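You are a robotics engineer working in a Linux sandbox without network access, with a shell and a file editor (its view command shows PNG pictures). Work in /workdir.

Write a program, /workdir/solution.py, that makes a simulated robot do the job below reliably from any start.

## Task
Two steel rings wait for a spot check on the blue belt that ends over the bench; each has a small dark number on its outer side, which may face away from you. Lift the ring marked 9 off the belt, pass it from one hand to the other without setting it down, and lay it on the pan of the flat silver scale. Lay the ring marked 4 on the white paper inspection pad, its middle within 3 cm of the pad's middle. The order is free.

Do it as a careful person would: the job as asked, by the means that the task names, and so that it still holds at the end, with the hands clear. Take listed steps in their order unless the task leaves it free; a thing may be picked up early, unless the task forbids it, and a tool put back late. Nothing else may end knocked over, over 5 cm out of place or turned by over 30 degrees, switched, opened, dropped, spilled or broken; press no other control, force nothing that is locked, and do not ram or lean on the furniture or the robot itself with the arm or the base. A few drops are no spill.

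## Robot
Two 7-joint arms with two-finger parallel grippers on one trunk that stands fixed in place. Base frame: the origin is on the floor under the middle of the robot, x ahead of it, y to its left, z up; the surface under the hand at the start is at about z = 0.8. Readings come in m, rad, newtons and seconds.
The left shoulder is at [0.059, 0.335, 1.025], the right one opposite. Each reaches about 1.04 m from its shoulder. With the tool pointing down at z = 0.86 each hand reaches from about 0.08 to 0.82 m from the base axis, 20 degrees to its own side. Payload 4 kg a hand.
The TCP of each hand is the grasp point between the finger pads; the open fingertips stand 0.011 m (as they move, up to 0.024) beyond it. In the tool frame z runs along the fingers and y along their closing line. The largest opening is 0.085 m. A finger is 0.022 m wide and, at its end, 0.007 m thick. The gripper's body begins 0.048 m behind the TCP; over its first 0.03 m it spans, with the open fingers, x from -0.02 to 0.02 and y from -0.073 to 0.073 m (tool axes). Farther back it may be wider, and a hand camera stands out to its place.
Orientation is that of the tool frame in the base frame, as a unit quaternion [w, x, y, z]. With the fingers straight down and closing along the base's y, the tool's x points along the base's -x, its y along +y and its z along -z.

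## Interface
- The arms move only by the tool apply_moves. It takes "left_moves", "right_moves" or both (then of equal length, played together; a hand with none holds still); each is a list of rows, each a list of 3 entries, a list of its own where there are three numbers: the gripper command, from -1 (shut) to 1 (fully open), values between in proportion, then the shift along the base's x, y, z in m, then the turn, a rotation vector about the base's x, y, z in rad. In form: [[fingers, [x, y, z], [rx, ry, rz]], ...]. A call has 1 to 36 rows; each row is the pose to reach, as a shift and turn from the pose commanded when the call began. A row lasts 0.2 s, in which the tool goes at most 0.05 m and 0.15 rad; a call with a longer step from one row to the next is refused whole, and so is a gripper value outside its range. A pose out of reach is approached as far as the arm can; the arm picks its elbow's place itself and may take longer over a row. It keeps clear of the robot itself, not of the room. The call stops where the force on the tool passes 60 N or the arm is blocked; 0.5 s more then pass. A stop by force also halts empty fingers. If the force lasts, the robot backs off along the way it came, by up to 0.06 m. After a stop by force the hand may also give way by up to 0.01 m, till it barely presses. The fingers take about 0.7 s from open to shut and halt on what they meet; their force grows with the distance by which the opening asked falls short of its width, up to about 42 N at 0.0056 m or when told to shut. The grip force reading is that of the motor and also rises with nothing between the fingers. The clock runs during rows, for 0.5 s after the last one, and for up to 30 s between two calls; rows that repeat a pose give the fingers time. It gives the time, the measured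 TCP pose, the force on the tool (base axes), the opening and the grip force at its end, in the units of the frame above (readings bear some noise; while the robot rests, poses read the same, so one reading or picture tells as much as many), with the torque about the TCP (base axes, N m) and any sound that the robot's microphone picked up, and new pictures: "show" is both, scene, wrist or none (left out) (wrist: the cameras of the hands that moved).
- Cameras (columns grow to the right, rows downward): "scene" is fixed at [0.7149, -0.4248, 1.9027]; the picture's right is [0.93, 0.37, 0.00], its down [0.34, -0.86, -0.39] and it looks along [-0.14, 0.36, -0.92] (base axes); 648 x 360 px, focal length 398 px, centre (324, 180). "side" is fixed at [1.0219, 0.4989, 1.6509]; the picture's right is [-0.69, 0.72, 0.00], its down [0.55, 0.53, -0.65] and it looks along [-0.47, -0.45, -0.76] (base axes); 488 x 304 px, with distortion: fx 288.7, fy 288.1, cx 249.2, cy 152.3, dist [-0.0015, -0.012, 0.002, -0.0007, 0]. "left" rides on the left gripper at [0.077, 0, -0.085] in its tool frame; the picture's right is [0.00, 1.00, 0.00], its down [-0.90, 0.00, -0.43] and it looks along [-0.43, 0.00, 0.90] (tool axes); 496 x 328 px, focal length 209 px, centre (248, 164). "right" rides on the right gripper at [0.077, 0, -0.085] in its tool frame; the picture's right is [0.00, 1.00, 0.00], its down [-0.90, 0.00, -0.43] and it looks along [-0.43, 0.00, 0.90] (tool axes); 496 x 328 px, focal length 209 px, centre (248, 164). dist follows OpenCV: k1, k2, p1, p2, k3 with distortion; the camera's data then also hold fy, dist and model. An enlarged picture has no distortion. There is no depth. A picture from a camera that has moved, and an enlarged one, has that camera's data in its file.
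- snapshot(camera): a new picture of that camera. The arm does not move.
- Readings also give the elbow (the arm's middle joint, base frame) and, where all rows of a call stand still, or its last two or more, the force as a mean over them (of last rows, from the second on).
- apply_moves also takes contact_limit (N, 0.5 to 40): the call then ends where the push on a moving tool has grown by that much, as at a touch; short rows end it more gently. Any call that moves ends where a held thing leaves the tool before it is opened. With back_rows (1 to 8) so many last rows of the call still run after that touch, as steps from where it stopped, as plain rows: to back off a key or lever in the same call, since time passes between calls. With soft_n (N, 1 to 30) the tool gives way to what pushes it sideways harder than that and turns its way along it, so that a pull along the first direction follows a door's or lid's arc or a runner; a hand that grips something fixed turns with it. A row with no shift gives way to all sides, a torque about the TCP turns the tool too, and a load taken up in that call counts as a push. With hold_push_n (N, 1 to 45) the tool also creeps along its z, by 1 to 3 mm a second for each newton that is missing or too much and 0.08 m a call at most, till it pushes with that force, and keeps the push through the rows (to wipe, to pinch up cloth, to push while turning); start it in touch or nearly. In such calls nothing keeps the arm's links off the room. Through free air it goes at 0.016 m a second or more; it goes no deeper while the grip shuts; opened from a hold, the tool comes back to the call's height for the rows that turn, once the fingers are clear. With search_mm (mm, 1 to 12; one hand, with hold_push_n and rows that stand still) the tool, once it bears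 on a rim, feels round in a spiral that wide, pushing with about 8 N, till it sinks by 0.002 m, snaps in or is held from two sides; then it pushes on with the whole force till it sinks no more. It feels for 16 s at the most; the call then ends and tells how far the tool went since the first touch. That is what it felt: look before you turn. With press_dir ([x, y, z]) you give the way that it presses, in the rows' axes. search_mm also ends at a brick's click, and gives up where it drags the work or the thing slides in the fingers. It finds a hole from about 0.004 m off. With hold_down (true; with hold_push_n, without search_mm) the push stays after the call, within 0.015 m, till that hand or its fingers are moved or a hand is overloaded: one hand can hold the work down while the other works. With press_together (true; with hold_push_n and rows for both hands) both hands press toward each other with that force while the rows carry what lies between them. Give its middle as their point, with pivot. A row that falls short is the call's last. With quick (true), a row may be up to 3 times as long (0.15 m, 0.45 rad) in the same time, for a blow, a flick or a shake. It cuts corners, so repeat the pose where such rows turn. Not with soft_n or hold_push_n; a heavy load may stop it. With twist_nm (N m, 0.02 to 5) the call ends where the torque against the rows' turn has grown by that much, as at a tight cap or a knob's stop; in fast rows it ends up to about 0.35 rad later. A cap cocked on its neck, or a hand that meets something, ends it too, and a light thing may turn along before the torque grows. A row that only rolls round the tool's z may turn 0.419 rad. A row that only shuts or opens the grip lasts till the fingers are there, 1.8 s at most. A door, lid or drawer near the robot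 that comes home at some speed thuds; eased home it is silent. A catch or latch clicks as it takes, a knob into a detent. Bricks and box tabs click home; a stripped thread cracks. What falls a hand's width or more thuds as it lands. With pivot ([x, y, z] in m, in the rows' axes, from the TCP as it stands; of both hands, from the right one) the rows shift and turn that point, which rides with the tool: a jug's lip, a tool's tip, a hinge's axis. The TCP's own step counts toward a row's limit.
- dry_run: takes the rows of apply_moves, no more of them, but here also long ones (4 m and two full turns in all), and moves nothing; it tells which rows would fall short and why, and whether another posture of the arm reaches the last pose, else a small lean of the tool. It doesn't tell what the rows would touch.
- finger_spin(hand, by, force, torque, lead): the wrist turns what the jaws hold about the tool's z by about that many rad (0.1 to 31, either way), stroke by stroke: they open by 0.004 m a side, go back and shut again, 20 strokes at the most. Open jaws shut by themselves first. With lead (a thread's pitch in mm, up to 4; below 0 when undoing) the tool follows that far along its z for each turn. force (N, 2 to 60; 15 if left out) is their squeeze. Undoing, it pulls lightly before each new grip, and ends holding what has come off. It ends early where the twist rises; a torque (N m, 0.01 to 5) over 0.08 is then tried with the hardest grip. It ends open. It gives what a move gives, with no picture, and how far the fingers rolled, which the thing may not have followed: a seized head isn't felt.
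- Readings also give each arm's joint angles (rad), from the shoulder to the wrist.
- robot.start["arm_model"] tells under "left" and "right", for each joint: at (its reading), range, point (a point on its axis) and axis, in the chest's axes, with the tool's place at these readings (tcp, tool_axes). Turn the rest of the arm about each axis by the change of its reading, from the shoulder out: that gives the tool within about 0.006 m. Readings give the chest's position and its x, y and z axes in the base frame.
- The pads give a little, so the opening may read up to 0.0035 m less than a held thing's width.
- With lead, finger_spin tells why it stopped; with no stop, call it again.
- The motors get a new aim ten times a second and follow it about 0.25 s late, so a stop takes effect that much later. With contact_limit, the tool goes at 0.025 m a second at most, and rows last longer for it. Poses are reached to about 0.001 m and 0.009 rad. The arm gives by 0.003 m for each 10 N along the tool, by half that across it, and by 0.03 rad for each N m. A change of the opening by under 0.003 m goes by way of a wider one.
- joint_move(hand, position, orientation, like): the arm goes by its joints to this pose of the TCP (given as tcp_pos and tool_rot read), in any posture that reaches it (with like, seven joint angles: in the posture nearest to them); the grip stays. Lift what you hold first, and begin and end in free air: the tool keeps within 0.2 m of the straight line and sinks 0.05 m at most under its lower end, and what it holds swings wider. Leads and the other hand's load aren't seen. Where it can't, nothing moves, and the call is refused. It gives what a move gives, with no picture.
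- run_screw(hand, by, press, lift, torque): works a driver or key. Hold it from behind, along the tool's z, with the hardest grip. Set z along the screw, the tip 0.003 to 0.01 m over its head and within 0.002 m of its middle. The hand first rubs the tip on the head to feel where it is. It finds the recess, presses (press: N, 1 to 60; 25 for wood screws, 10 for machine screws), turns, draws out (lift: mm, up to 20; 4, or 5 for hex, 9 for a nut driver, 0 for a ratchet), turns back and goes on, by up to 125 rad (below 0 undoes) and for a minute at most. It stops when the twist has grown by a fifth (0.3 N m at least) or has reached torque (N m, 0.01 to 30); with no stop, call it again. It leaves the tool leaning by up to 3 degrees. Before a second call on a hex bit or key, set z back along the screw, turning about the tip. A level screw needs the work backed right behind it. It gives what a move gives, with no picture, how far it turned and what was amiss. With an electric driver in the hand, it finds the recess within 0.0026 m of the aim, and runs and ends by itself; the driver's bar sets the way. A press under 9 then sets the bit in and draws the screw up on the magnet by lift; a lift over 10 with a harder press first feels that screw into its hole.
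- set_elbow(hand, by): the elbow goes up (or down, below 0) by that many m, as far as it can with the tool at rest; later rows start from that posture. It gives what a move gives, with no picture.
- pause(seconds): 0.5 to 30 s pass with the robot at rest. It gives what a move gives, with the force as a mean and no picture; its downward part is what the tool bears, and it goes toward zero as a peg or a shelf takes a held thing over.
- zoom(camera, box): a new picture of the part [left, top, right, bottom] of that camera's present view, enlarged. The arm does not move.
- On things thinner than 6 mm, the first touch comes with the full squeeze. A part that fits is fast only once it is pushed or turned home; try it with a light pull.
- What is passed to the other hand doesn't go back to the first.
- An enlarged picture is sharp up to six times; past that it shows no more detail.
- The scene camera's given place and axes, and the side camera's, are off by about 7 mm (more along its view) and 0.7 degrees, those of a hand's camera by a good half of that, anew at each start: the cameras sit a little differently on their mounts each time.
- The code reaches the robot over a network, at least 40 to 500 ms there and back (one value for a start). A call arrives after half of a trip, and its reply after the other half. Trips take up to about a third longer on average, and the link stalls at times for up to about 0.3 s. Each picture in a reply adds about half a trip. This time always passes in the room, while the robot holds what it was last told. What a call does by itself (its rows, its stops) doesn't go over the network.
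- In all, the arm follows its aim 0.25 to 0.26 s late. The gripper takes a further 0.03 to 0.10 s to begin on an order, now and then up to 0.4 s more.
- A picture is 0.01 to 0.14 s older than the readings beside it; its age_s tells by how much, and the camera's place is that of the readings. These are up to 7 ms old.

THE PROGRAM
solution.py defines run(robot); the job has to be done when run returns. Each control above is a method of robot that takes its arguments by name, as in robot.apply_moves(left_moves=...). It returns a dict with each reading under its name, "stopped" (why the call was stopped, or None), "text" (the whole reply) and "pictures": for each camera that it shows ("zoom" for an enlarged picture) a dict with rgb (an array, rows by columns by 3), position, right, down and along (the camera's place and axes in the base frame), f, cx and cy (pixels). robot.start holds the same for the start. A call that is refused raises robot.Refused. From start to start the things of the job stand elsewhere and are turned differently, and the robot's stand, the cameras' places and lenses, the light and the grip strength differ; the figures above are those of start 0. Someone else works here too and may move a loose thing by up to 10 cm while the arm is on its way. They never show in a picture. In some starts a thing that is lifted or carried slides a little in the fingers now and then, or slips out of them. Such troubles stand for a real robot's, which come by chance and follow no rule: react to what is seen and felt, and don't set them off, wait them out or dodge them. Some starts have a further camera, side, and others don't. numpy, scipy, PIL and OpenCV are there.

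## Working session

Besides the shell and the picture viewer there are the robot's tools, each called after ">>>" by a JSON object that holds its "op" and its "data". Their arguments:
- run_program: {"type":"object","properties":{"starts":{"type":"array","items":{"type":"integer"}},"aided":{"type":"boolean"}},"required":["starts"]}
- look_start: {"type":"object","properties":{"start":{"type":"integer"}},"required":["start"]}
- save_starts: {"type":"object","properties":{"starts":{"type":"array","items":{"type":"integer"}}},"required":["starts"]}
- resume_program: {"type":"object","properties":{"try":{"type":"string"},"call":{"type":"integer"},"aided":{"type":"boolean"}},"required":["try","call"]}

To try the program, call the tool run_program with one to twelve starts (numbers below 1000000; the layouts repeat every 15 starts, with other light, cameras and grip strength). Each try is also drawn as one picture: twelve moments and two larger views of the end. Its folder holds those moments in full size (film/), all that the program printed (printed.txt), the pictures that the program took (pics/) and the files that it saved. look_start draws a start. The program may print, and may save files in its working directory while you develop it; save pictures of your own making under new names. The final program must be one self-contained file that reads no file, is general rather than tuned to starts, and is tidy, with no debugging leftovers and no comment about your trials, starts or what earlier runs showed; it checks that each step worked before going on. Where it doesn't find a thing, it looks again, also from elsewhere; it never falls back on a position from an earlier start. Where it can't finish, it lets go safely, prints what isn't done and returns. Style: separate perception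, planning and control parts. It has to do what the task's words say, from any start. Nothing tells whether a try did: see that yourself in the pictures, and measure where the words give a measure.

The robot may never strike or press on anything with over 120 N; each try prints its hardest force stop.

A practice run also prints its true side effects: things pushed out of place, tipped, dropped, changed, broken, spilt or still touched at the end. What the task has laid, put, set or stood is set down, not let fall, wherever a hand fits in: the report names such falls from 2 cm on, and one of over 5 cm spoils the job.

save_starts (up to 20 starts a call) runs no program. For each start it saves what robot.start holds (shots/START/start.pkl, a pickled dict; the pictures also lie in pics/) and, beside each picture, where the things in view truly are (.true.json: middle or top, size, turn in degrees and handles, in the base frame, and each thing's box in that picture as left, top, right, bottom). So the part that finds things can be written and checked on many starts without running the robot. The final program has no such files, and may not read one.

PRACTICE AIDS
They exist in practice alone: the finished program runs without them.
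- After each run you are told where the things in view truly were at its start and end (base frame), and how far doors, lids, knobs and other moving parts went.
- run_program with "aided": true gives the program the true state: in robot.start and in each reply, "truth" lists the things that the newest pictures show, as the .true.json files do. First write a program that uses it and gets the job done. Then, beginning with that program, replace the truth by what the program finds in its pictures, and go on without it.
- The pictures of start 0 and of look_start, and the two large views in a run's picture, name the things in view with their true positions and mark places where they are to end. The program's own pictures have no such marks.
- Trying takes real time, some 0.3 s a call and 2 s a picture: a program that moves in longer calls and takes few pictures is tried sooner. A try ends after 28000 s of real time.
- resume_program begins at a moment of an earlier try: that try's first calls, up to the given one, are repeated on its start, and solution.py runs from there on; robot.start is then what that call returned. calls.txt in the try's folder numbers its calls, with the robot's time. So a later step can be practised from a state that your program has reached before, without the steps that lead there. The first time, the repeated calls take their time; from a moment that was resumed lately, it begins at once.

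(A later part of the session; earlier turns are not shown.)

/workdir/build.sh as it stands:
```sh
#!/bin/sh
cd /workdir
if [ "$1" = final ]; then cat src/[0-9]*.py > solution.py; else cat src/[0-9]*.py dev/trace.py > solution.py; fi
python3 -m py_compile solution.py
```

>>> {"op": "run_program", "data": {"starts": [52,53,54,55,56,57,58,59,60,61,62,63]}}

```text
start 52: the program ran to its end; ended at 221 s after 124 calls; force stops 0; side effects: none; picture: runs/018_start52/film.png
truly, at the start (base frame, m): steel ring middle [0.89, 0.327, 0.893], turned -27.0 degrees; bench scale pan top [0.408, -0.27, 0.818], turned -90.0 degrees; steel ring middle [0.614, 0.358, 0.893], turned 1.0 degrees; inspection pad middle [0.468, 0.114, 0.804], turned -147.0 degrees; height gauge lever middle [0.648, -0.143, 0.938], turned to -0.0 degrees (shut 0.0, open 60.0); gauge platen middle [0.65, -0.1, 0.838], slid to -0.0 (shut 0.0, open 0.055); height gauge middle [0.67, -0.1, 0.905], turned -90.0 degrees; bench scale middle [0.39, -0.27, 0.809], turned -90.0 degrees; height gauge zero button middle [0.735, -0.055, 0.839], slid to -0.0 (shut 0.0, open 0.004); rubber stamp middle [0.67, -0.245, 0.839], turned -90.0 degrees; bench scale tare button middle [0.304, -0.325, 0.819], slid to -0.0 (shut 0.0, open 0.002); gauge start button middle [0.775, -0.245, 0.864], slid to -0.0 (shut 0.0, open 0.004)
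truly, at the end (base frame, m): steel ring middle [0.41, -0.272, 0.831], turned -105.0 degrees; bench scale pan top [0.408, -0.27, 0.818], turned -90.0 degrees; steel ring middle [0.467, 0.115, 0.822], turned -75.0 degrees; inspection pad middle [0.468, 0.114, 0.804], turned -147.0 degrees; bench scale tare button middle [0.304, -0.325, 0.819], slid to -0.0 (shut 0.0, open 0.002); bench scale middle [0.39, -0.27, 0.809], turned -90.0 degrees; height gauge lever middle [0.648, -0.143, 0.938], turned to -0.0 degrees (shut 0.0, open 60.0); rubber stamp middle [0.67, -0.245, 0.839], turned -90.0 degrees; nail brush middle [0.7, -0.36, 0.817], turned -88.0 degrees; sponge middle [0.675, -0.485, 0.816]; belt speed dial middle [0.775, -0.415, 0.87], turned to 60.0 degrees (shut 0.0, open 120.0); reset button middle [0.775, -0.355, 0.864], slid to -0.0 (shut 0.0, open 0.004)
truly, parts that move: height gauge lever turns from 0 (shut) to 60 (open) degrees: -0 at the start, -0 to -0 on the way, -0 at the end; gauge platen slides from 0 (shut) to 55 (open) mm: -0 at the start, -0 to -0 on the way, -0 at the end; height gauge zero button slides from 0 (shut) to 4 (open) mm: -0 at the start, -0 to -0 on the way, -0 at the end; bench scale tare button slides from 0 (shut) to 2 (open) mm: -0 at the start, -0 to -0 on the way, -0 at the end; gauge start button slides from 0 (shut) to 4 (open) mm: -0 at the start, -0 to -0 on the way, -0 at the end; reset button slides from 0 (shut) to 4 (open) mm: -0 at the start, -0 to -0 on the way, -0 at the end; ramp roller turns from 0 (shut) to 360 (open) degrees: 0 at the start, 0 to 0 on the way, 0 at the end; ramp roller turns from 0 (shut) to 360 (open) degrees: 0 at the start, 0 to 0 on the way, 0 at the end
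Ring 9: the ring slipped out of the right hand.
Ring 9: the ring slipped out of the right hand.
Ring 9 was passed from hand to hand and laid on the scale.
Ring 4 was laid on the inspection pad.

start 53: the program ran to its end; ended at 176 s after 114 calls; force stops 0; side effects: none; picture: runs/018_start53/film.png
truly, at the start (base frame, m): steel ring middle [0.872, 0.298, 0.893], turned 113.0 degrees; bench scale pan top [0.458, -0.32, 0.818], turned -90.0 degrees; steel ring middle [0.721, 0.265, 0.893], turned 2.0 degrees; inspection pad middle [0.426, 0.101, 0.804], turned 85.0 degrees; height gauge lever middle [0.698, -0.193, 0.938], turned to -0.0 degrees (shut 0.0, open 60.0); bench scale middle [0.44, -0.32, 0.809], turned -90.0 degrees
truly, at the end (base frame, m): steel ring middle [0.459, -0.323, 0.831], turned 36.0 degrees; bench scale pan top [0.458, -0.32, 0.818], turned -90.0 degrees; steel ring middle [0.429, 0.102, 0.822], turned -85.0 degrees; inspection pad middle [0.426, 0.101, 0.804], turned 85.0 degrees; bench scale tare button middle [0.354, -0.375, 0.819], slid to -0.0 (shut 0.0, open 0.002); bench scale middle [0.44, -0.32, 0.809], turned -90.0 degrees; height gauge lever middle [0.698, -0.193, 0.938], turned to -0.0 degrees (shut 0.0, open 60.0); rubber stamp middle [0.72, -0.295, 0.839], turned -90.0 degrees
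truly, parts that move: height gauge lever turns from 0 (shut) to 60 (open) degrees: -0 at the start, -0 to -0 on the way, -0 at the end; bench scale tare button slides from 0 (shut) to 2 (open) mm: -0 at the start, -0 to -0 on the way, -0 at the end; height gauge zero button slides from 0 (shut) to 4 (open) mm: -0 at the start, -0 to -0 on the way, -0 at the end; ramp roller turns from 0 (shut) to 360 (open) degrees: 0 at the start, 0 to 0 on the way, 0 at the end; ramp roller turns from 0 (shut) to 360 (open) degrees: 0 at the start, 0 to 0 on the way, 0 at the end; ramp roller turns from 0 (shut) to 360 (open) degrees: 0 at the start, 0 to 0 on the way, 0 at the end; ramp roller turns from 0 (shut) to 360 (open) degrees: 0 at the start, 0 to 0 on the way, 0 at the end; ramp roller turns from 0 (shut) to 360 (open) degrees: 0 at the start, 0 to 0 on the way, 0 at the end
Ring 9: the ring slipped out of the right hand.
Ring 9 was passed from hand to hand and laid on the scale.
Ring 4 was laid on the inspection pad.

start 54: the program ran to its end; ended at 211 s after 100 calls; force stops 0; side effects: none; picture: runs/018_start54/film.png
truly, at the start (base frame, m): steel ring middle [1.018, 0.356, 0.893], turned -127.0 degrees; bench scale pan top [0.408, -0.27, 0.818], turned -90.0 degrees; steel ring middle [0.846, 0.338, 0.893], turned -99.0 degrees; inspection pad middle [0.366, -0.018, 0.804], turned 34.0 degrees; height gauge lever middle [0.648, -0.143, 0.938], turned to -0.0 degrees (shut 0.0, open 60.0); bench scale middle [0.39, -0.27, 0.809], turned -90.0 degrees; gauge platen middle [0.65, -0.1, 0.838], slid to -0.0 (shut 0.0, open 0.055); height gauge middle [0.67, -0.1, 0.905], turned -90.0 degrees; bench scale tare button middle [0.304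, -0.325, 0.819], slid to -0.0 (shut 0.0, open 0.002); rubber stamp middle [0.67, -0.245, 0.839], turned -90.0 degrees; height gauge zero button middle [0.735, -0.055, 0.839], slid to -0.0 (shut 0.0, open 0.004); gauge start button middle [0.775, -0.245, 0.864], slid to -0.0 (shut 0.0, open 0.004); nail brush middle [0.7, -0.36, 0.817], turned -88.0 degrees; mastering button middle [0.775, -0.3, 0.864], slid to -0.0 (shut 0.0, open 0.004)
truly, at the end (base frame, m): steel ring middle [0.406, -0.271, 0.831], turned 175.0 degrees; bench scale pan top [0.408, -0.27, 0.818], turned -90.0 degrees; steel ring middle [0.368, -0.017, 0.822], turned -179.0 degrees; inspection pad middle [0.366, -0.018, 0.804], turned 34.0 degrees; bench scale middle [0.39, -0.27, 0.809], turned -90.0 degrees; bench scale tare button middle [0.304, -0.325, 0.819], slid to -0.0 (shut 0.0, open 0.002); height gauge lever middle [0.648, -0.143, 0.938], turned to -0.0 degrees (shut 0.0, open 60.0); air valve middle [0.592, -0.6, 0.86], turned to 0.0 degrees (shut 0.0, open 90.0); rubber stamp middle [0.67, -0.245, 0.839], turned -90.0 degrees; nail brush middle [0.7, -0.36, 0.817], turned -88.0 degrees; sponge middle [0.675, -0.485, 0.816]; belt speed dial middle [0.775, -0.415, 0.87], turned to 60.0 degrees (shut 0.0, open 120.0); reset button middle [0.775, -0.355, 0.864], slid to -0.0 (shut 0.0, open 0.004)
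truly, parts that move: height gauge lever turns from 0 (shut) to 60 (open) degrees: -0 at the start, -0 to -0 on the way, -0 at the end; gauge platen slides from 0 (shut) to 55 (open) mm: -0 at the start, -0 to -0 on the way, -0 at the end; bench scale tare button slides from 0 (shut) to 2 (open) mm: -0 at the start, -0 to -0 on the way, -0 at the end; height gauge zero button slides from 0 (shut) to 4 (open) mm: -0 at the start, -0 to -0 on the way, -0 at the end; gauge start button slides from 0 (shut) to 4 (open) mm: -0 at the start, -0 to -0 on the way, -0 at the end; mastering button slides from 0 (shut) to 4 (open) mm: -0 at the start, -0 to -0 on the way, -0 at the end; air valve turns from 0 (shut) to 90 (open) degrees: 0 at the start, 0 to 0 on the way, 0 at the end; belt speed dial turns from 0 (shut) to 120 (open) degrees: 60 at the start, 60 to 60 on the way, 60 at the end
Ring 9 was passed from hand to hand and laid on the scale.
Ring 4 was laid on the inspection pad.

start 55: the program ran to its end; ended at 146 s after 94 calls; force stops 0; side effects: none; picture: runs/018_start55/film.png
truly, at the start (base frame, m): steel ring middle [0.815, 0.298, 0.893], turned 152.0 degrees; bench scale pan top [0.408, -0.32, 0.818], turned -90.0 degrees; steel ring middle [0.655, 0.291, 0.893], turned -43.0 degrees; inspection pad middle [0.506, 0.045, 0.804], turned 25.0 degrees; height gauge lever middle [0.648, -0.193, 0.938], turned to -0.0 degrees (shut 0.0, open 60.0); bench scale middle [0.39, -0.32, 0.809], turned -90.0 degrees; gauge platen middle [0.65, -0.15, 0.838], slid to -0.0 (shut 0.0, open 0.055); height gauge middle [0.67, -0.15, 0.905], turned -90.0 degrees; bench scale tare button middle [0.304, -0.375, 0.819], slid to -0.0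 (shut 0.0, open 0.002); rubber stamp middle [0.67, -0.295, 0.839], turned -90.0 degrees; height gauge zero button middle [0.735, -0.105, 0.839], slid to -0.0 (shut 0.0, open 0.004)
truly, at the end (base frame, m): steel ring middle [0.405, -0.323, 0.831], turned 91.0 degrees; bench scale pan top [0.408, -0.32, 0.818], turned -90.0 degrees; steel ring middle [0.506, 0.045, 0.822], turned -103.0 degrees; inspection pad middle [0.506, 0.045, 0.804], turned 25.0 degrees; bench scale middle [0.39, -0.32, 0.809], turned -90.0 degrees; bench scale tare button middle [0.304, -0.375, 0.819], slid to -0.0 (shut 0.0, open 0.002); height gauge lever middle [0.648, -0.193, 0.938], turned to -0.0 degrees (shut 0.0, open 60.0); rubber stamp middle [0.67, -0.295, 0.839], turned -90.0 degrees; nail brush middle [0.7, -0.41, 0.817], turned -88.0 degrees; air valve middle [0.592, -0.65, 0.86], turned to 0.0 degrees (shut 0.0, open 90.0); gauge platen middle [0.65, -0.15, 0.838], slid to -0.0 (shut 0.0, open 0.055); height gauge middle [0.67, -0.15, 0.905], turned -90.0 degrees; sponge middle [0.675, -0.535, 0.816]; mastering button middle [0.775, -0.35, 0.864], slid to -0.0 (shut 0.0, open 0.004)
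truly, parts that move: height gauge lever turns from 0 (shut) to 60 (open) degrees: -0 at the start, -0 to -0 on the way, -0 at the end; gauge platen slides from 0 (shut) to 55 (open) mm: -0 at the start, -0 to -0 on the way, -0 at the end; bench scale tare button slides from 0 (shut) to 2 (open) mm: -0 at the start, -0 to -0 on the way, -0 at the end; height gauge zero button slides from 0 (shut) to 4 (open) mm: -0 at the start, -0 to -0 on the way, -0 at the end; air valve turns from 0 (shut) to 90 (open) degrees: 0 at the start, 0 to 0 on the way, 0 at the end; mastering button slides from 0 (shut) to 4 (open) mm: -0 at the start, -0 to -0 on the way, -0 at the end; demagnetiser pulse button slides from 0 (shut) to 4 (open) mm: -0 at the start, -0 to -0 on the way, -0 at the end; demagnetiser switch turns from 0 (shut) to 60 (open) degrees: 0 at the start, 0 to 0 on the way, 0 at the end
Ring 9 was passed from hand to hand and laid on the scale.
Ring 4 was laid on the inspection pad.

start 56: the program ran to its end; ended at 294 s after 143 calls; force stops 0; side effects: none; picture: runs/018_start56/film.png
truly, at the start (base frame, m): steel ring middle [0.828, 0.277, 0.893], turned -116.0 degrees; bench scale pan top [0.408, -0.32, 0.818], turned -90.0 degrees; steel ring middle [0.557, 0.291, 0.893], turned -155.0 degrees; inspection pad middle [0.495, -0.063, 0.804], turned -78.0 degrees; height gauge lever middle [0.648, -0.193, 0.938], turned to -0.0 degrees (shut 0.0, open 60.0); bench scale middle [0.39, -0.32, 0.809], turned -90.0 degrees; gauge platen middle [0.65, -0.15, 0.838], slid to -0.0 (shut 0.0, open 0.055); height gauge middle [0.67, -0.15, 0.905], turned -90.0 degrees; bench scale tare button middle [0.304, -0.375, 0.819], slid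 to -0.0 (shut 0.0, open 0.002)
truly, at the end (base frame, m): steel ring middle [0.408, -0.321, 0.831], turned 177.0 degrees; bench scale pan top [0.408, -0.32, 0.818], turned -90.0 degrees; steel ring middle [0.497, -0.062, 0.822], turned 125.0 degrees; inspection pad middle [0.495, -0.063, 0.804], turned -78.0 degrees; bench scale middle [0.39, -0.32, 0.809], turned -90.0 degrees; bench scale tare button middle [0.304, -0.375, 0.819], slid to -0.0 (shut 0.0, open 0.002); height gauge lever middle [0.648, -0.193, 0.938], turned to -0.0 degrees (shut 0.0, open 60.0); rubber stamp middle [0.67, -0.295, 0.839], turned -90.0 degrees; nail brush middle [0.7, -0.41, 0.817], turned -88.0 degrees; gauge platen middle [0.65, -0.15, 0.838], slid to -0.0 (shut 0.0, open 0.055); height gauge middle [0.67, -0.15, 0.905], turned -90.0 degrees; sponge middle [0.675, -0.535, 0.816]
truly, parts that move: height gauge lever turns from 0 (shut) to 60 (open) degrees: -0 at the start, -0 to -0 on the way, -0 at the end; gauge platen slides from 0 (shut) to 55 (open) mm: -0 at the start, -0 to -0 on the way, -0 at the end; bench scale tare button slides from 0 (shut) to 2 (open) mm: -0 at the start, -0 to -0 on the way, -0 at the end; mastering button slides from 0 (shut) to 4 (open) mm: -0 at the start, -0 to -0 on the way, -0 at the end; height gauge zero button slides from 0 (shut) to 4 (open) mm: -0 at the start, -0 to -0 on the way, -0 at the end; tool drawer slides from 0 (shut) to 360 (open) mm: 0 at the start, 0 to 0 on the way, 0 at the end; gauge start button slides from 0 (shut) to 4 (open) mm: -0 at the start, -0 to -0 on the way, -0 at the end; ramp roller turns from 0 (shut) to 360 (open) degrees: 0 at the start, 0 to 0 on the way, 0 at the end
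Ring 9: the ring slipped out of the left hand.
Ring 9: the ring slipped out of the left hand.
Ring 9: the ring slipped out of the left hand.
Ring 9 was passed from hand to hand and laid on the scale.
Ring 4 was laid on the inspection pad.

start 57: the program ran to its end; ended at 177 s after 96 calls; force stops 0; side effects: none; picture: runs/018_start57/film.png
truly, at the start (base frame, m): steel ring middle [0.985, 0.273, 0.893], turned -158.0 degrees; bench scale pan top [0.408, -0.32, 0.818], turned -90.0 degrees; steel ring middle [0.702, 0.315, 0.893], turned -105.0 degrees; inspection pad middle [0.5, -0.087, 0.804], turned 106.0 degrees; height gauge lever middle [0.648, -0.193, 0.938], turned to -0.0 degrees (shut 0.0, open 60.0); gauge platen middle [0.65, -0.15, 0.838], slid to -0.0 (shut 0.0, open 0.055); height gauge middle [0.67, -0.15, 0.905], turned -90.0 degrees; bench scale middle [0.39, -0.32, 0.809], turned -90.0 degrees; height gauge zero button middle [0.735, -0.105, 0.839], slid to -0.0 (shut 0.0, open 0.004); rubber stamp middle [0.67, -0.295, 0.839], turned -90.0 degrees; bench scale tare button middle [0.304, -0.375, 0.819], slid to -0.0 (shut 0.0, open 0.002); gauge start button middle [0.775, -0.295, 0.864], slid to -0.0 (shut 0.0, open 0.004); mastering button middle [0.775, -0.35, 0.864], slid to -0.0 (shut 0.0, open 0.004)
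truly, at the end (base frame, m): steel ring middle [0.407, -0.322, 0.831], turned 137.0 degrees; bench scale pan top [0.408, -0.32, 0.818], turned -90.0 degrees; steel ring middle [0.502, -0.085, 0.822], turned 175.0 degrees; inspection pad middle [0.5, -0.087, 0.804], turned 106.0 degrees; bench scale middle [0.39, -0.32, 0.809], turned -90.0 degrees; bench scale tare button middle [0.304, -0.375, 0.819], slid to -0.0 (shut 0.0, open 0.002); height gauge lever middle [0.648, -0.193, 0.938], turned to -0.0 degrees (shut 0.0, open 60.0); rubber stamp middle [0.67, -0.295, 0.839], turned -90.0 degrees; nail brush middle [0.7, -0.41, 0.817], turned -88.0 degrees; air valve middle [0.592, -0.65, 0.86], turned to 0.0 degrees (shut 0.0, open 90.0); gauge platen middle [0.65, -0.15, 0.838], slid to -0.0 (shut 0.0, open 0.055); height gauge middle [0.67, -0.15, 0.905], turned -90.0 degrees; sponge middle [0.675, -0.535, 0.816]; mastering button middle [0.775, -0.35, 0.864], slid to -0.0 (shut 0.0, open 0.004)
truly, parts that move: height gauge lever turns from 0 (shut) to 60 (open) degrees: -0 at the start, -0 to -0 on the way, -0 at the end; gauge platen slides from 0 (shut) to 55 (open) mm: -0 at the start, -0 to -0 on the way, -0 at the end; height gauge zero button slides from 0 (shut) to 4 (open) mm: -0 at the start, -0 to -0 on the way, -0 at the end; bench scale tare button slides from 0 (shut) to 2 (open) mm: -0 at the start, -0 to -0 on the way, -0 at the end; gauge start button slides from 0 (shut) to 4 (open) mm: -0 at the start, -0 to -0 on the way, -0 at the end; mastering button slides from 0 (shut) to 4 (open) mm: -0 at the start, -0 to -0 on the way, -0 at the end; air valve turns from 0 (shut) to 90 (open) degrees: 0 at the start, 0 to 0 on the way, 0 at the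 end; ramp roller turns from 0 (shut) to 360 (open) degrees: 0 at the start, 0 to 0 on the way, 0 at the end
Ring 9 was passed from hand to hand and laid on the scale.
Ring 4 was laid on the inspection pad.

start 58: the program ran to its end; ended at 192 s after 122 calls; force stops 0; side effects: none; picture: runs/018_start58/film.png
truly, at the start (base frame, m): steel ring middle [0.951, 0.326, 0.893], turned -77.0 degrees; bench scale pan top [0.408, -0.27, 0.818], turned -90.0 degrees; steel ring middle [0.763, 0.334, 0.893], turned -162.0 degrees; inspection pad middle [0.452, 0.226, 0.804], turned -107.0 degrees; height gauge lever middle [0.648, -0.143, 0.938], turned to -0.0 degrees (shut 0.0, open 60.0); gauge platen middle [0.65, -0.1, 0.838], slid to -0.0 (shut 0.0, open 0.055); height gauge middle [0.67, -0.1, 0.905], turned -90.0 degrees; bench scale middle [0.39, -0.27, 0.809], turned -90.0 degrees; height gauge zero button middle [0.735, -0.055, 0.839], slid to -0.0 (shut 0.0, open 0.004); rubber stamp middle [0.67, -0.245, 0.839], turned -90.0 degrees; bench scale tare button middle [0.304, -0.325, 0.819], slid to -0.0 (shut 0.0, open 0.002)
truly, at the end (base frame, m): steel ring middle [0.41, -0.273, 0.831], turned -138.0 degrees; bench scale pan top [0.408, -0.27, 0.818], turned -90.0 degrees; steel ring middle [0.45, 0.227, 0.822], turned -154.0 degrees; inspection pad middle [0.452, 0.226, 0.804], turned -107.0 degrees; bench scale tare button middle [0.304, -0.325, 0.819], slid to -0.0 (shut 0.0, open 0.002); bench scale middle [0.39, -0.27, 0.809], turned -90.0 degrees; height gauge lever middle [0.648, -0.143, 0.938], turned to -0.0 degrees (shut 0.0, open 60.0); rubber stamp middle [0.67, -0.245, 0.839], turned -90.0 degrees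; nail brush middle [0.7, -0.36, 0.817], turned -88.0 degrees; sponge middle [0.675, -0.485, 0.816]; belt speed dial middle [0.775, -0.415, 0.87], turned to 60.0 degrees (shut 0.0, open 120.0); reset button middle [0.775, -0.355, 0.864], slid to -0.0 (shut 0.0, open 0.004)
truly, parts that move: height gauge lever turns from 0 (shut) to 60 (open) degrees: -0 at the start, -0 to -0 on the way, -0 at the end; gauge platen slides from 0 (shut) to 55 (open) mm: -0 at the start, -0 to -0 on the way, -0 at the end; height gauge zero button slides from 0 (shut) to 4 (open) mm: -0 at the start, -0 to -0 on the way, -0 at the end; bench scale tare button slides from 0 (shut) to 2 (open) mm: -0 at the start, -0 to -0 on the way, -0 at the end; belt speed dial turns from 0 (shut) to 120 (open) degrees: 60 at the start, 60 to 60 on the way, 60 at the end; reset button slides from 0 (shut) to 4 (open) mm: -0 at the start, -0 to -0 on the way, -0 at the end; ramp roller turns from 0 (shut) to 360 (open) degrees: 0 at the start, 0 to 0 on the way, 0 at the end; ramp roller turns from 0 (shut) to 360 (open) degrees: 0 at the start, 0 to 0 on the way, 0 at the end
Ring 4: the ring slipped out of the left hand.
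Ring 9: the ring slipped out of the left hand.
Ring 9 was passed from hand to hand and laid on the scale.
Ring 4 was laid on the inspection pad.

start 59: the program ran to its end; ended at 188 s after 102 calls; force stops 0; side effects: none; picture: runs/018_start59/film.png
truly, at the start (base frame, m): steel ring middle [0.866, 0.252, 0.893], turned -118.0 degrees; bench scale pan top [0.408, -0.37, 0.818], turned -90.0 degrees; steel ring middle [0.566, 0.26, 0.893], turned -66.0 degrees; inspection pad middle [0.366, 0.033, 0.804], turned -127.0 degrees; height gauge lever middle [0.648, -0.243, 0.938], turned to -0.0 degrees (shut 0.0, open 60.0); bench scale middle [0.39, -0.37, 0.809], turned -90.0 degrees; gauge platen middle [0.65, -0.2, 0.838], slid to -0.0 (shut 0.0, open 0.055); height gauge middle [0.67, -0.2, 0.905], turned -90.0 degrees; bench scale tare button middle [0.304, -0.425, 0.819], slid to -0.0 (shut 0.0, open 0.002); rubber stamp middle [0.67, -0.345, 0.839], turned -90.0 degrees; height gauge zero button middle [0.735, -0.155, 0.839], slid to -0.0 (shut 0.0, open 0.004); gauge start button middle [0.775, -0.345, 0.864], slid to -0.0 (shut 0.0, open 0.004)
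truly, at the end (base frame, m): steel ring middle [0.409, -0.37, 0.831], turned 180.0 degrees; bench scale pan top [0.408, -0.37, 0.818], turned -90.0 degrees; steel ring middle [0.362, 0.034, 0.822], turned -116.0 degrees; inspection pad middle [0.366, 0.033, 0.804], turned -127.0 degrees; bench scale middle [0.39, -0.37, 0.809], turned -90.0 degrees; height gauge lever middle [0.648, -0.243, 0.938], turned to -0.0 degrees (shut 0.0, open 60.0); bench scale tare button middle [0.304, -0.425, 0.819], slid to -0.0 (shut 0.0, open 0.002); rubber stamp middle [0.67, -0.345, 0.839], turned -90.0 degrees; gauge platen middle [0.65, -0.2, 0.838], slid to -0.0 (shut 0.0, open 0.055); height gauge middle [0.67, -0.2, 0.905], turned -90.0 degrees; nail brush middle [0.7, -0.46, 0.817], turned -88.0 degrees
truly, parts that move: height gauge lever turns from 0 (shut) to 60 (open) degrees: -0 at the start, -0 to -0 on the way, -0 at the end; gauge platen slides from 0 (shut) to 55 (open) mm: -0 at the start, -0 to -0 on the way, -0 at the end; bench scale tare button slides from 0 (shut) to 2 (open) mm: -0 at the start, -0 to -0 on the way, -0 at the end; height gauge zero button slides from 0 (shut) to 4 (open) mm: -0 at the start, -0 to -0 on the way, -0 at the end; gauge start button slides from 0 (shut) to 4 (open) mm: -0 at the start, -0 to -0 on the way, -0 at the end; ramp roller turns from 0 (shut) to 360 (open) degrees: 0 at the start, 0 to 0 on the way, 0 at the end; ramp roller turns from 0 (shut) to 360 (open) degrees: 0 at the start, 0 to 0 on the way, 0 at the end; ramp roller turns from 0 (shut) to 360 (open) degrees: 0 at the start, 0 to 0 on the way, 0 at the end
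Ring 9 was passed from hand to hand and laid on the scale.
Ring 4 was laid on the inspection pad.

start 60: the program ran to its end; ended at 179 s after 93 calls; force stops 0; side effects: none; picture: runs/018_start60/film.png
truly, at the start (base frame, m): steel ring middle [0.928, 0.261, 0.893], turned -81.0 degrees; bench scale pan top [0.458, -0.37, 0.818], turned -90.0 degrees; steel ring middle [0.781, 0.258, 0.893], turned 109.0 degrees; inspection pad middle [0.37, -0.036, 0.804], turned -40.0 degrees; height gauge lever middle [0.698, -0.243, 0.938], turned to -0.0 degrees (shut 0.0, open 60.0); bench scale middle [0.44, -0.37, 0.809], turned -90.0 degrees; gauge platen middle [0.7, -0.2, 0.838], slid to -0.0 (shut 0.0, open 0.055); height gauge middle [0.72, -0.2, 0.905], turned -90.0 degrees; bench scale tare button middle [0.354, -0.425, 0.819], slid to -0.0 (shut 0.0, open 0.002)
truly, at the end (base frame, m): steel ring middle [0.459, -0.374, 0.831], turned -141.0 degrees; bench scale pan top [0.458, -0.37, 0.818], turned -90.0 degrees; steel ring middle [0.369, -0.038, 0.822], turned 28.0 degrees; inspection pad middle [0.37, -0.036, 0.804], turned -40.0 degrees; bench scale middle [0.44, -0.37, 0.809], turned -90.0 degrees; bench scale tare button middle [0.354, -0.425, 0.819], slid to -0.0 (shut 0.0, open 0.002); height gauge lever middle [0.698, -0.243, 0.938], turned to -0.0 degrees (shut 0.0, open 60.0); rubber stamp middle [0.72, -0.345, 0.839], turned -90.0 degrees; gauge platen middle [0.7, -0.2, 0.838], slid to -0.0 (shut 0.0, open 0.055)
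truly, parts that move: height gauge lever turns from 0 (shut) to 60 (open) degrees: -0 at the start, -0 to -0 on the way, -0 at the end; gauge platen slides from 0 (shut) to 55 (open) mm: -0 at the start, -0 to -0 on the way, -0 at the end; bench scale tare button slides from 0 (shut) to 2 (open) mm: -0 at the start, -0 to -0 on the way, -0 at the end; ramp roller turns from 0 (shut) to 360 (open) degrees: 0 at the start, 0 to 0 on the way, 0 at the end; ramp roller turns from 0 (shut) to 360 (open) degrees: 0 at the start, 0 to 0 on the way, 0 at the end; ramp roller turns from 0 (shut) to 360 (open) degrees: 0 at the start, 0 to 0 on the way, 0 at the end; ramp roller turns from 0 (shut) to 360 (open) degrees: 0 at the start, 0 to 0 on the way, 0 at the end; ramp roller turns from 0 (shut) to 360 (open) degrees: 0 at the start, 0 to 0 on the way, 0 at the end
Ring 9 was passed from hand to hand and laid on the scale.
Ring 4 was laid on the inspection pad.

start 61: the program ran to its end; ended at 199 s after 115 calls; force stops 0; side effects: none; picture: runs/018_start61/film.png
truly, at the start (base frame, m): steel ring middle [0.824, 0.277, 0.893], turned 160.0 degrees; bench scale pan top [0.408, -0.32, 0.818], turned -90.0 degrees; steel ring middle [0.686, 0.303, 0.893], turned 140.0 degrees; inspection pad middle [0.493, -0.103, 0.804], turned 103.0 degrees; height gauge lever middle [0.648, -0.193, 0.938], turned to -0.0 degrees (shut 0.0, open 60.0); bench scale middle [0.39, -0.32, 0.809], turned -90.0 degrees; bench scale tare button middle [0.304, -0.375, 0.819], slid to -0.0 (shut 0.0, open 0.002); gauge platen middle [0.65, -0.15, 0.838], slid to -0.0 (shut 0.0, open 0.055); height gauge middle [0.67, -0.15, 0.905], turned -90.0 degrees
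truly, at the end (base frame, m): steel ring middle [0.41, -0.324, 0.831], turned 85.0 degrees; bench scale pan top [0.408, -0.32, 0.818], turned -90.0 degrees; steel ring middle [0.496, -0.105, 0.822], turned 60.0 degrees; inspection pad middle [0.493, -0.103, 0.804], turned 103.0 degrees; bench scale middle [0.39, -0.32, 0.809], turned -90.0 degrees; bench scale tare button middle [0.304, -0.375, 0.819], slid to -0.0 (shut 0.0, open 0.002); height gauge lever middle [0.648, -0.193, 0.938], turned to -0.0 degrees (shut 0.0, open 60.0); rubber stamp middle [0.67, -0.295, 0.839], turned -90.0 degrees; nail brush middle [0.7, -0.41, 0.817], turned -88.0 degrees; air valve middle [0.592, -0.65, 0.86], turned to 0.0 degrees (shut 0.0, open 90.0); gauge platen middle [0.65, -0.15, 0.838], slid to -0.0 (shut 0.0, open 0.055); height gauge middle [0.67, -0.15, 0.905], turned -90.0 degrees; sponge middle [0.675, -0.535, 0.816]
truly, parts that move: height gauge lever turns from 0 (shut) to 60 (open) degrees: -0 at the start, -0 to -0 on the way, -0 at the end; bench scale tare button slides from 0 (shut) to 2 (open) mm: -0 at the start, -0 to -0 on the way, -0 at the end; gauge platen slides from 0 (shut) to 55 (open) mm: -0 at the start, -0 to -0 on the way, -0 at the end; air valve turns from 0 (shut) to 90 (open) degrees: 0 at the start, 0 to 0 on the way, 0 at the end; mastering button slides from 0 (shut) to 4 (open) mm: -0 at the start, -0 to -0 on the way, -0 at the end; ramp roller turns from 0 (shut) to 360 (open) degrees: 0 at the start, 0 to 0 on the way, 0 at the end; ramp roller turns from 0 (shut) to 360 (open) degrees: 0 at the start, 0 to 0 on the way, 0 at the end; ramp roller turns from 0 (shut) to 360 (open) degrees: 0 at the start, 0 to 0 on the way, 0 at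 the end
Ring 9: the ring slipped out of the left hand.
Ring 9 was passed from hand to hand and laid on the scale.
Ring 4 was laid on the inspection pad.

start 62: the program ran to its end; ended at 153 s after 94 calls; force stops 0; side effects: none; picture: runs/018_start62/film.png
truly, at the start (base frame, m): steel ring middle [0.881, 0.269, 0.893], turned -174.0 degrees; bench scale pan top [0.408, -0.32, 0.818], turned -90.0 degrees; steel ring middle [0.677, 0.304, 0.893], turned 60.0 degrees; inspection pad middle [0.494, 0.093, 0.804], turned -21.0 degrees; height gauge lever middle [0.648, -0.193, 0.938], turned to -0.0 degrees (shut 0.0, open 60.0); bench scale middle [0.39, -0.32, 0.809], turned -90.0 degrees
truly, at the end (base frame, m): steel ring middle [0.409, -0.323, 0.831], turned 126.0 degrees; bench scale pan top [0.408, -0.32, 0.818], turned -90.0 degrees; steel ring middle [0.493, 0.093, 0.822], turned -18.0 degrees; inspection pad middle [0.494, 0.093, 0.804], turned -21.0 degrees; bench scale middle [0.39, -0.32, 0.809], turned -90.0 degrees; bench scale tare button middle [0.304, -0.375, 0.819], slid to -0.0 (shut 0.0, open 0.002); height gauge lever middle [0.648, -0.193, 0.938], turned to -0.0 degrees (shut 0.0, open 60.0); rubber stamp middle [0.67, -0.295, 0.839], turned -90.0 degrees; nail brush middle [0.7, -0.41, 0.817], turned -88.0 degrees; air valve middle [0.592, -0.65, 0.86], turned to 0.0 degrees (shut 0.0, open 90.0); gauge platen middle [0.65, -0.15, 0.838], slid to -0.0 (shut 0.0, open 0.055); height gauge middle [0.67, -0.15, 0.905], turned -90.0 degrees; sponge middle [0.675, -0.535, 0.816]
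truly, parts that move: height gauge lever turns from 0 (shut) to 60 (open) degrees: -0 at the start, -0 to -0 on the way, -0 at the end; bench scale tare button slides from 0 (shut) to 2 (open) mm: -0 at the start, -0 to -0 on the way, -0 at the end; air valve turns from 0 (shut) to 90 (open) degrees: 0 at the start, 0 to 0 on the way, 0 at the end; gauge platen slides from 0 (shut) to 55 (open) mm: -0 at the start, -0 to -0 on the way, -0 at the end; mastering button slides from 0 (shut) to 4 (open) mm: -0 at the start, -0 to -0 on the way, -0 at the end; ramp roller turns from 0 (shut) to 360 (open) degrees: 0 at the start, 0 to 0 on the way, 0 at the end; ramp roller turns from 0 (shut) to 360 (open) degrees: 0 at the start, 0 to 0 on the way, 0 at the end; ramp roller turns from 0 (shut) to 360 (open) degrees: 0 at the start, 0 to 0 on the way, 0 at the end
Ring 9 was passed from hand to hand and laid on the scale.
Ring 4 was laid on the inspection pad.

start 63: the program ran to its end; ended at 265 s after 157 calls; force stops 0; side effects: none; picture: runs/018_start63/film.png
truly, at the start (base frame, m): steel ring middle [0.834, 0.277, 0.893], turned 87.0 degrees; bench scale pan top [0.408, -0.32, 0.818], turned -90.0 degrees; steel ring middle [0.608, 0.289, 0.893], turned -14.0 degrees; inspection pad middle [0.493, 0.014, 0.804], turned -74.0 degrees; height gauge lever middle [0.648, -0.193, 0.938], turned to -0.0 degrees (shut 0.0, open 60.0); bench scale middle [0.39, -0.32, 0.809], turned -90.0 degrees; gauge platen middle [0.65, -0.15, 0.838], slid to -0.0 (shut 0.0, open 0.055); height gauge middle [0.67, -0.15, 0.905], turned -90.0 degrees; bench scale tare button middle [0.304, -0.375, 0.819], slid to -0.0 (shut 0.0, open 0.002);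 rubber stamp middle [0.67, -0.295, 0.839], turned -90.0 degrees; height gauge zero button middle [0.735, -0.105, 0.839], slid to -0.0 (shut 0.0, open 0.004)
truly, at the end (base frame, m): steel ring middle [0.41, -0.327, 0.831], turned 15.0 degrees; bench scale pan top [0.408, -0.32, 0.818], turned -90.0 degrees; steel ring middle [0.494, 0.011, 0.822], turned -94.0 degrees; inspection pad middle [0.493, 0.014, 0.804], turned -74.0 degrees; bench scale middle [0.39, -0.32, 0.809], turned -90.0 degrees; bench scale tare button middle [0.304, -0.375, 0.819], slid to -0.0 (shut 0.0, open 0.002); height gauge lever middle [0.648, -0.193, 0.938], turned to -0.0 degrees (shut 0.0, open 60.0); rubber stamp middle [0.67, -0.295, 0.839], turned -90.0 degrees; nail brush middle [0.7, -0.41, 0.817], turned -88.0 degrees; air valve middle [0.592, -0.65, 0.86], turned to 0.0 degrees (shut 0.0, open 90.0); gauge platen middle [0.65, -0.15, 0.838], slid to -0.0 (shut 0.0, open 0.055); height gauge middle [0.67, -0.15, 0.905], turned -90.0 degrees; sponge middle [0.675, -0.535, 0.816]
truly, parts that move: height gauge lever turns from 0 (shut) to 60 (open) degrees: -0 at the start, -0 to -0 on the way, -0 at the end; gauge platen slides from 0 (shut) to 55 (open) mm: -0 at the start, -0 to -0 on the way, -0 at the end; bench scale tare button slides from 0 (shut) to 2 (open) mm: -0 at the start, -0 to -0 on the way, -0 at the end; height gauge zero button slides from 0 (shut) to 4 (open) mm: -0 at the start, -0 to -0 on the way, -0 at the end; air valve turns from 0 (shut) to 90 (open) degrees: 0 at the start, 0 to 0 on the way, 0 at the end; mastering button slides from 0 (shut) to 4 (open) mm: -0 at the start, -0 to -0 on the way, -0 at the end; tool drawer slides from 0 (shut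) to 360 (open) mm: 0 at the start, 0 to 0 on the way, 0 at the end; gauge start button slides from 0 (shut) to 4 (open) mm: -0 at the start, -0 to -0 on the way, -0 at the end
Ring 9: the ring slipped out of the left hand.
Ring 9: the ring slipped out of the left hand.
Ring 9: the ring slipped out of the left hand.
Ring 9: the other hand had no room to take it over.
Ring 9 was passed from hand to hand and laid on the scale.
Ring 4 was laid on the inspection pad.
```

View /workdir/runs/018_start63/film.png

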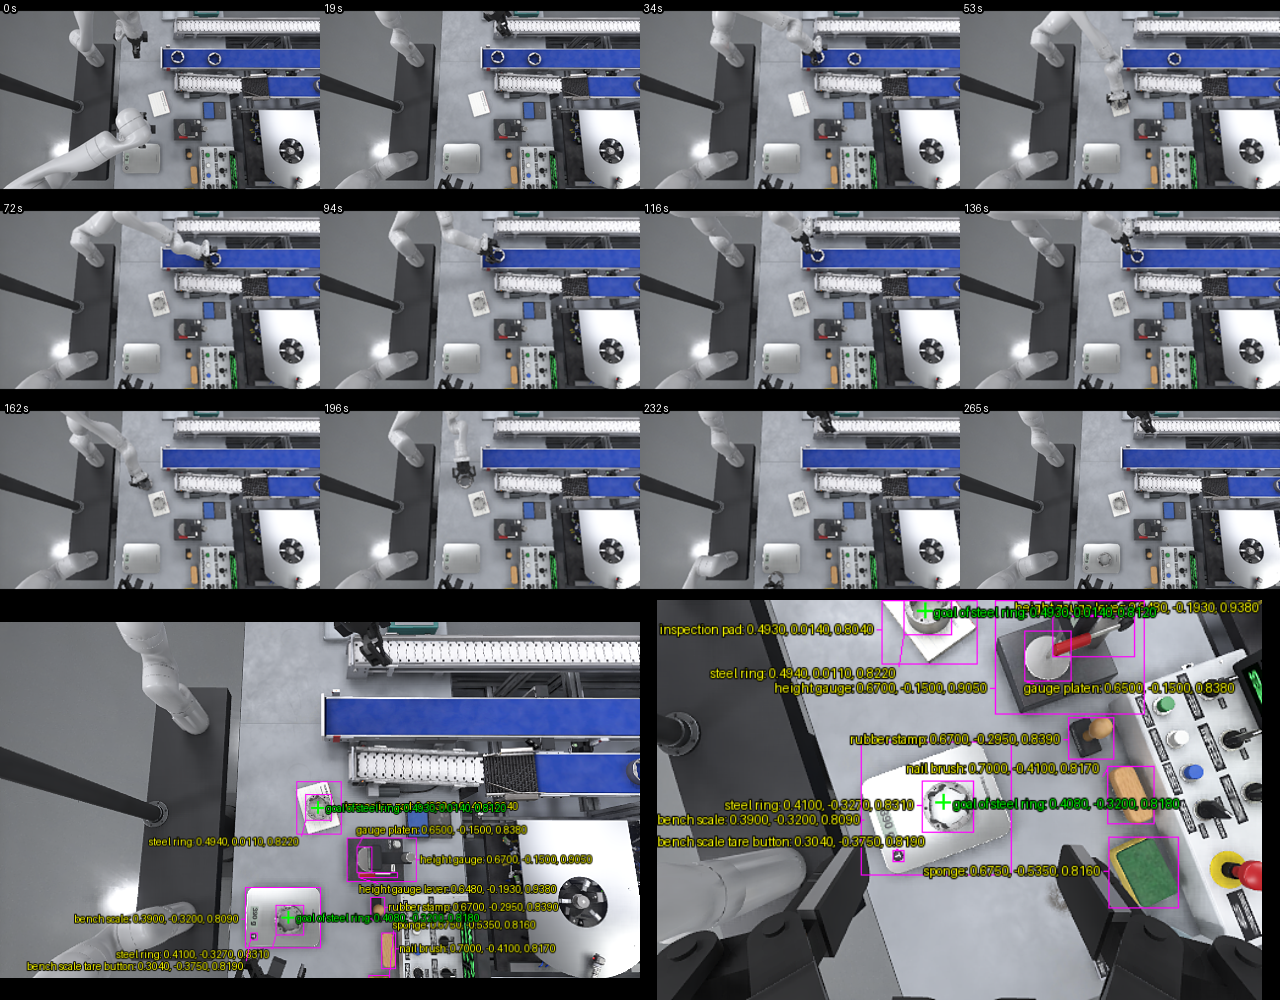

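```bash
cd /workdir/runs/018_start63 && ls . pics | head -30; wc calls.txt; sed -n 1,160p calls.txt | cut -c1-170
```

```text
.:
calls.txt
film
film.png
pics
printed.txt
solution.py

pics:
000_left.json
000_left.png
000_right.json
000_right.png
000_scene.json
000_scene.png
000_side.json
000_side.png
002_zoom.json
002_zoom.png
007_zoom.json
007_zoom.png
009_left.json
009_left.png
011_left.json
011_left.png
012_zoom.json
012_zoom.png
013_zoom.json
013_zoom.png
014_scene.json
 157  628 3305 calls.txt
1 4.7 s joint_move
2 4.8 s zoom
3 6.4 s apply_moves
4 13.8 s joint_move
5 13.9 s zoom
6 16.1 s apply_moves
7 16.3 s snapshot
8 17.8 s apply_moves
9 18.0 s snapshot
10 18.3 s zoom
11 18.6 s zoom
12 19.0 s snapshot
13 20.0 s snapshot
14 21.2 s zoom
15 21.5 s zoom
16 21.9 s zoom
17 22.3 s zoom
18 22.6 s zoom
19 23.0 s zoom
20 24.5 s apply_moves
21 28.7 s apply_moves
22 28.9 s zoom
23 30.1 s apply_moves
24 32.2 s apply_moves
25 34.2 s apply_moves
26 36.0 s apply_moves
27 40.2 s apply_moves
28 40.4 s zoom
29 44.1 s apply_moves
30 44.2 s snapshot
31 44.9 s zoom
32 47.9 s apply_moves
33 48.1 s snapshot
34 48.4 s zoom
35 49.7 s apply_moves
36 51.8 s apply_moves
37 53.2 s apply_moves
38 54.9 s apply_moves
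39 56.1 s apply_moves
40 58.6 s apply_moves
41 58.7 s snapshot
42 59.4 s zoom
43 60.8 s apply_moves
44 66.1 s apply_moves
45 66.3 s zoom
46 67.5 s apply_moves
47 68.5 s apply_moves
48 70.7 s apply_moves
49 72.1 s apply_moves
50 74.0 s apply_moves
51 78.4 s apply_moves
52 80.4 s apply_moves
53 82.1 s apply_moves
54 83.3 s apply_moves
55 86.0 s apply_moves
56 88.6 s set_elbow
57 88.8 s snapshot
58 89.2 s zoom
59 94.4 s apply_moves
60 96.9 s set_elbow
61 97.0 s zoom
62 98.2 s apply_moves
63 99.3 s apply_moves
64 100.3 s apply_moves
65 101.4 s apply_moves
66 103.5 s apply_moves
67 105.5 s apply_moves
68 107.9 s apply_moves
69 109.9 s apply_moves
70 111.6 s apply_moves
71 112.9 s apply_moves
72 116.1 s apply_moves
73 116.3 s snapshot
74 116.8 s zoom
75 120.3 s apply_moves
76 120.4 s zoom
77 122.4 s apply_moves
78 123.9 s apply_moves
79 126.0 s apply_moves
80 127.7 s apply_moves
81 129.5 s apply_moves
82 131.6 s apply_moves
83 133.2 s apply_moves
84 134.5 s apply_moves
85 136.4 s apply_moves
86 136.6 s snapshot
87 137.0 s zoom
88 140.6 s apply_moves
89 140.8 s zoom
90 142.6 s apply_moves
91 144.0 s apply_moves
92 146.2 s apply_moves
93 147.9 s apply_moves
94 149.7 s apply_moves
95 153.7 s apply_moves
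96 153.9 s zoom
97 158.2 s apply_moves
98 158.3 s zoom
99 160.0 s apply_moves
100 162.2 s apply_moves
101 163.6 s apply_moves
102 165.3 s apply_moves
103 166.5 s apply_moves
104 168.4 s apply_moves
105 170.2 s apply_moves
106 175.8 s apply_moves
107 180.2 s joint_move
108 183.9 s apply_moves
109 184.0 s zoom
110 185.2 s apply_moves
111 186.3 s apply_moves
112 187.3 s apply_moves
113 188.4 s apply_moves
114 190.5 s apply_moves
115 192.1 s apply_moves
116 193.9 s apply_moves
117 196.1 s apply_moves
118 196.2 s zoom
119 198.4 s apply_moves
120 203.8 s apply_moves
121 204.0 s zoom
122 205.8 s apply_moves
123 205.9 s zoom
124 207.6 s apply_moves
125 207.7 s zoom
126 209.1 s apply_moves
127 210.1 s apply_moves
128 211.2 s apply_moves
129 212.2 s apply_moves
130 214.4 s apply_moves
131 216.0 s apply_moves
132 217.5 s apply_moves
133 219.3 s apply_moves
134 220.8 s apply_moves
135 220.9 s zoom
136 226.0 s apply_moves
137 232.3 s apply_moves
138 235.5 s set_elbow
139 235.6 s snapshot
140 236.3 s zoom
141 239.1 s apply_moves
142 239.3 s snapshot
143 239.6 s zoom
144 241.0 s apply_moves
145 243.0 s apply_moves
146 244.4 s apply_moves
147 246.1 s apply_moves
148 247.9 s apply_moves
149 250.3 s apply_moves
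150 250.5 s snapshot
151 251.3 s zoom
152 253.9 s apply_moves
153 255.2 s apply_moves
154 259.9 s apply_moves
155 260.1 s snapshot
156 260.7 s zoom
157 265.4 s apply_moves
```

```bash
cd /workdir && ./build.sh
```

```text
(no output)
```

>>> {"op": "run_program", "data": {"starts": [56,63]}}

```text
start 56: the program ran to its end; ended at 194 s after 94 calls; force stops 0; side effects: none; picture: runs/019_start56/film.png
truly, at the start (base frame, m): steel ring middle [0.828, 0.277, 0.893], turned -116.0 degrees; bench scale pan top [0.408, -0.32, 0.818], turned -90.0 degrees; steel ring middle [0.557, 0.291, 0.893], turned -155.0 degrees; inspection pad middle [0.495, -0.063, 0.804], turned -78.0 degrees; height gauge lever middle [0.648, -0.193, 0.938], turned to -0.0 degrees (shut 0.0, open 60.0); bench scale middle [0.39, -0.32, 0.809], turned -90.0 degrees; gauge platen middle [0.65, -0.15, 0.838], slid to -0.0 (shut 0.0, open 0.055); height gauge middle [0.67, -0.15, 0.905], turned -90.0 degrees; bench scale tare button middle [0.304, -0.375, 0.819], slid to -0.0 (shut 0.0, open 0.002)
truly, at the end (base frame, m): steel ring middle [0.408, -0.326, 0.831], turned -174.0 degrees; bench scale pan top [0.408, -0.32, 0.818], turned -90.0 degrees; steel ring middle [0.495, -0.063, 0.822], turned 125.0 degrees; inspection pad middle [0.495, -0.063, 0.804], turned -78.0 degrees; bench scale middle [0.39, -0.32, 0.809], turned -90.0 degrees; bench scale tare button middle [0.304, -0.375, 0.819], slid to -0.0 (shut 0.0, open 0.002); height gauge lever middle [0.648, -0.193, 0.938], turned to -0.0 degrees (shut 0.0, open 60.0); rubber stamp middle [0.67, -0.295, 0.839], turned -90.0 degrees; nail brush middle [0.7, -0.41, 0.817], turned -88.0 degrees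; gauge platen middle [0.65, -0.15, 0.838], slid to -0.0 (shut 0.0, open 0.055); height gauge middle [0.67, -0.15, 0.905], turned -90.0 degrees; sponge middle [0.675, -0.535, 0.816]; mastering button middle [0.775, -0.35, 0.864], slid to -0.0 (shut 0.0, open 0.004)
truly, parts that move: height gauge lever turns from 0 (shut) to 60 (open) degrees: -0 at the start, -0 to -0 on the way, -0 at the end; gauge platen slides from 0 (shut) to 55 (open) mm: -0 at the start, -0 to -0 on the way, -0 at the end; bench scale tare button slides from 0 (shut) to 2 (open) mm: -0 at the start, -0 to -0 on the way, -0 at the end; mastering button slides from 0 (shut) to 4 (open) mm: -0 at the start, -0 to -0 on the way, -0 at the end; height gauge zero button slides from 0 (shut) to 4 (open) mm: -0 at the start, -0 to -0 on the way, -0 at the end; gauge start button slides from 0 (shut) to 4 (open) mm: -0 at the start, -0 to -0 on the way, -0 at the end; tool drawer slides from 0 (shut) to 360 (open) mm: 0 at the start, 0 to 0 on the way, 0 at the end; ramp roller turns from 0 (shut) to 360 (open) degrees: 0 at the start, 0 to 0 on the way, 0 at the end
Ring 9 was passed from hand to hand and laid on the scale.
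Ring 4 was laid on the inspection pad.

start 63: the program ran to its end; ended at 159 s after 96 calls; force stops 0; side effects: none; picture: runs/019_start63/film.png
truly, at the start (base frame, m): steel ring middle [0.834, 0.277, 0.893], turned 87.0 degrees; bench scale pan top [0.408, -0.32, 0.818], turned -90.0 degrees; steel ring middle [0.608, 0.289, 0.893], turned -14.0 degrees; inspection pad middle [0.493, 0.014, 0.804], turned -74.0 degrees; height gauge lever middle [0.648, -0.193, 0.938], turned to -0.0 degrees (shut 0.0, open 60.0); bench scale middle [0.39, -0.32, 0.809], turned -90.0 degrees; gauge platen middle [0.65, -0.15, 0.838], slid to -0.0 (shut 0.0, open 0.055); height gauge middle [0.67, -0.15, 0.905], turned -90.0 degrees; bench scale tare button middle [0.304, -0.375, 0.819], slid to -0.0 (shut 0.0, open 0.002); rubber stamp middle [0.67, -0.295, 0.839], turned -90.0 degrees; height gauge zero button middle [0.735, -0.105, 0.839], slid to -0.0 (shut 0.0, open 0.004)
truly, at the end (base frame, m): steel ring middle [0.415, -0.325, 0.831], turned 22.0 degrees; bench scale pan top [0.408, -0.32, 0.818], turned -90.0 degrees; steel ring middle [0.495, 0.014, 0.822], turned -105.0 degrees; inspection pad middle [0.493, 0.014, 0.804], turned -74.0 degrees; bench scale middle [0.39, -0.32, 0.809], turned -90.0 degrees; bench scale tare button middle [0.304, -0.375, 0.819], slid to -0.0 (shut 0.0, open 0.002); height gauge lever middle [0.648, -0.193, 0.938], turned to -0.0 degrees (shut 0.0, open 60.0); rubber stamp middle [0.67, -0.295, 0.839], turned -90.0 degrees; nail brush middle [0.7, -0.41, 0.817], turned -88.0 degrees; air valve middle [0.592, -0.65, 0.86], turned to 0.0 degrees (shut 0.0, open 90.0); gauge platen middle [0.65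, -0.15, 0.838], slid to -0.0 (shut 0.0, open 0.055); height gauge middle [0.67, -0.15, 0.905], turned -90.0 degrees; sponge middle [0.675, -0.535, 0.816]
truly, parts that move: height gauge lever turns from 0 (shut) to 60 (open) degrees: -0 at the start, -0 to -0 on the way, -0 at the end; gauge platen slides from 0 (shut) to 55 (open) mm: -0 at the start, -0 to -0 on the way, -0 at the end; bench scale tare button slides from 0 (shut) to 2 (open) mm: -0 at the start, -0 to -0 on the way, -0 at the end; height gauge zero button slides from 0 (shut) to 4 (open) mm: -0 at the start, -0 to -0 on the way, -0 at the end; air valve turns from 0 (shut) to 90 (open) degrees: 0 at the start, 0 to 0 on the way, 0 at the end; mastering button slides from 0 (shut) to 4 (open) mm: -0 at the start, -0 to -0 on the way, -0 at the end; ramp roller turns from 0 (shut) to 360 (open) degrees: 0 at the start, 0 to 0 on the way, 0 at the end; ramp roller turns from 0 (shut) to 360 (open) degrees: 0 at the start, 0 to 0 on the way, 0 at the end
Ring 9 was passed from hand to hand and laid on the scale.
Ring 4 was laid on the inspection pad.
```

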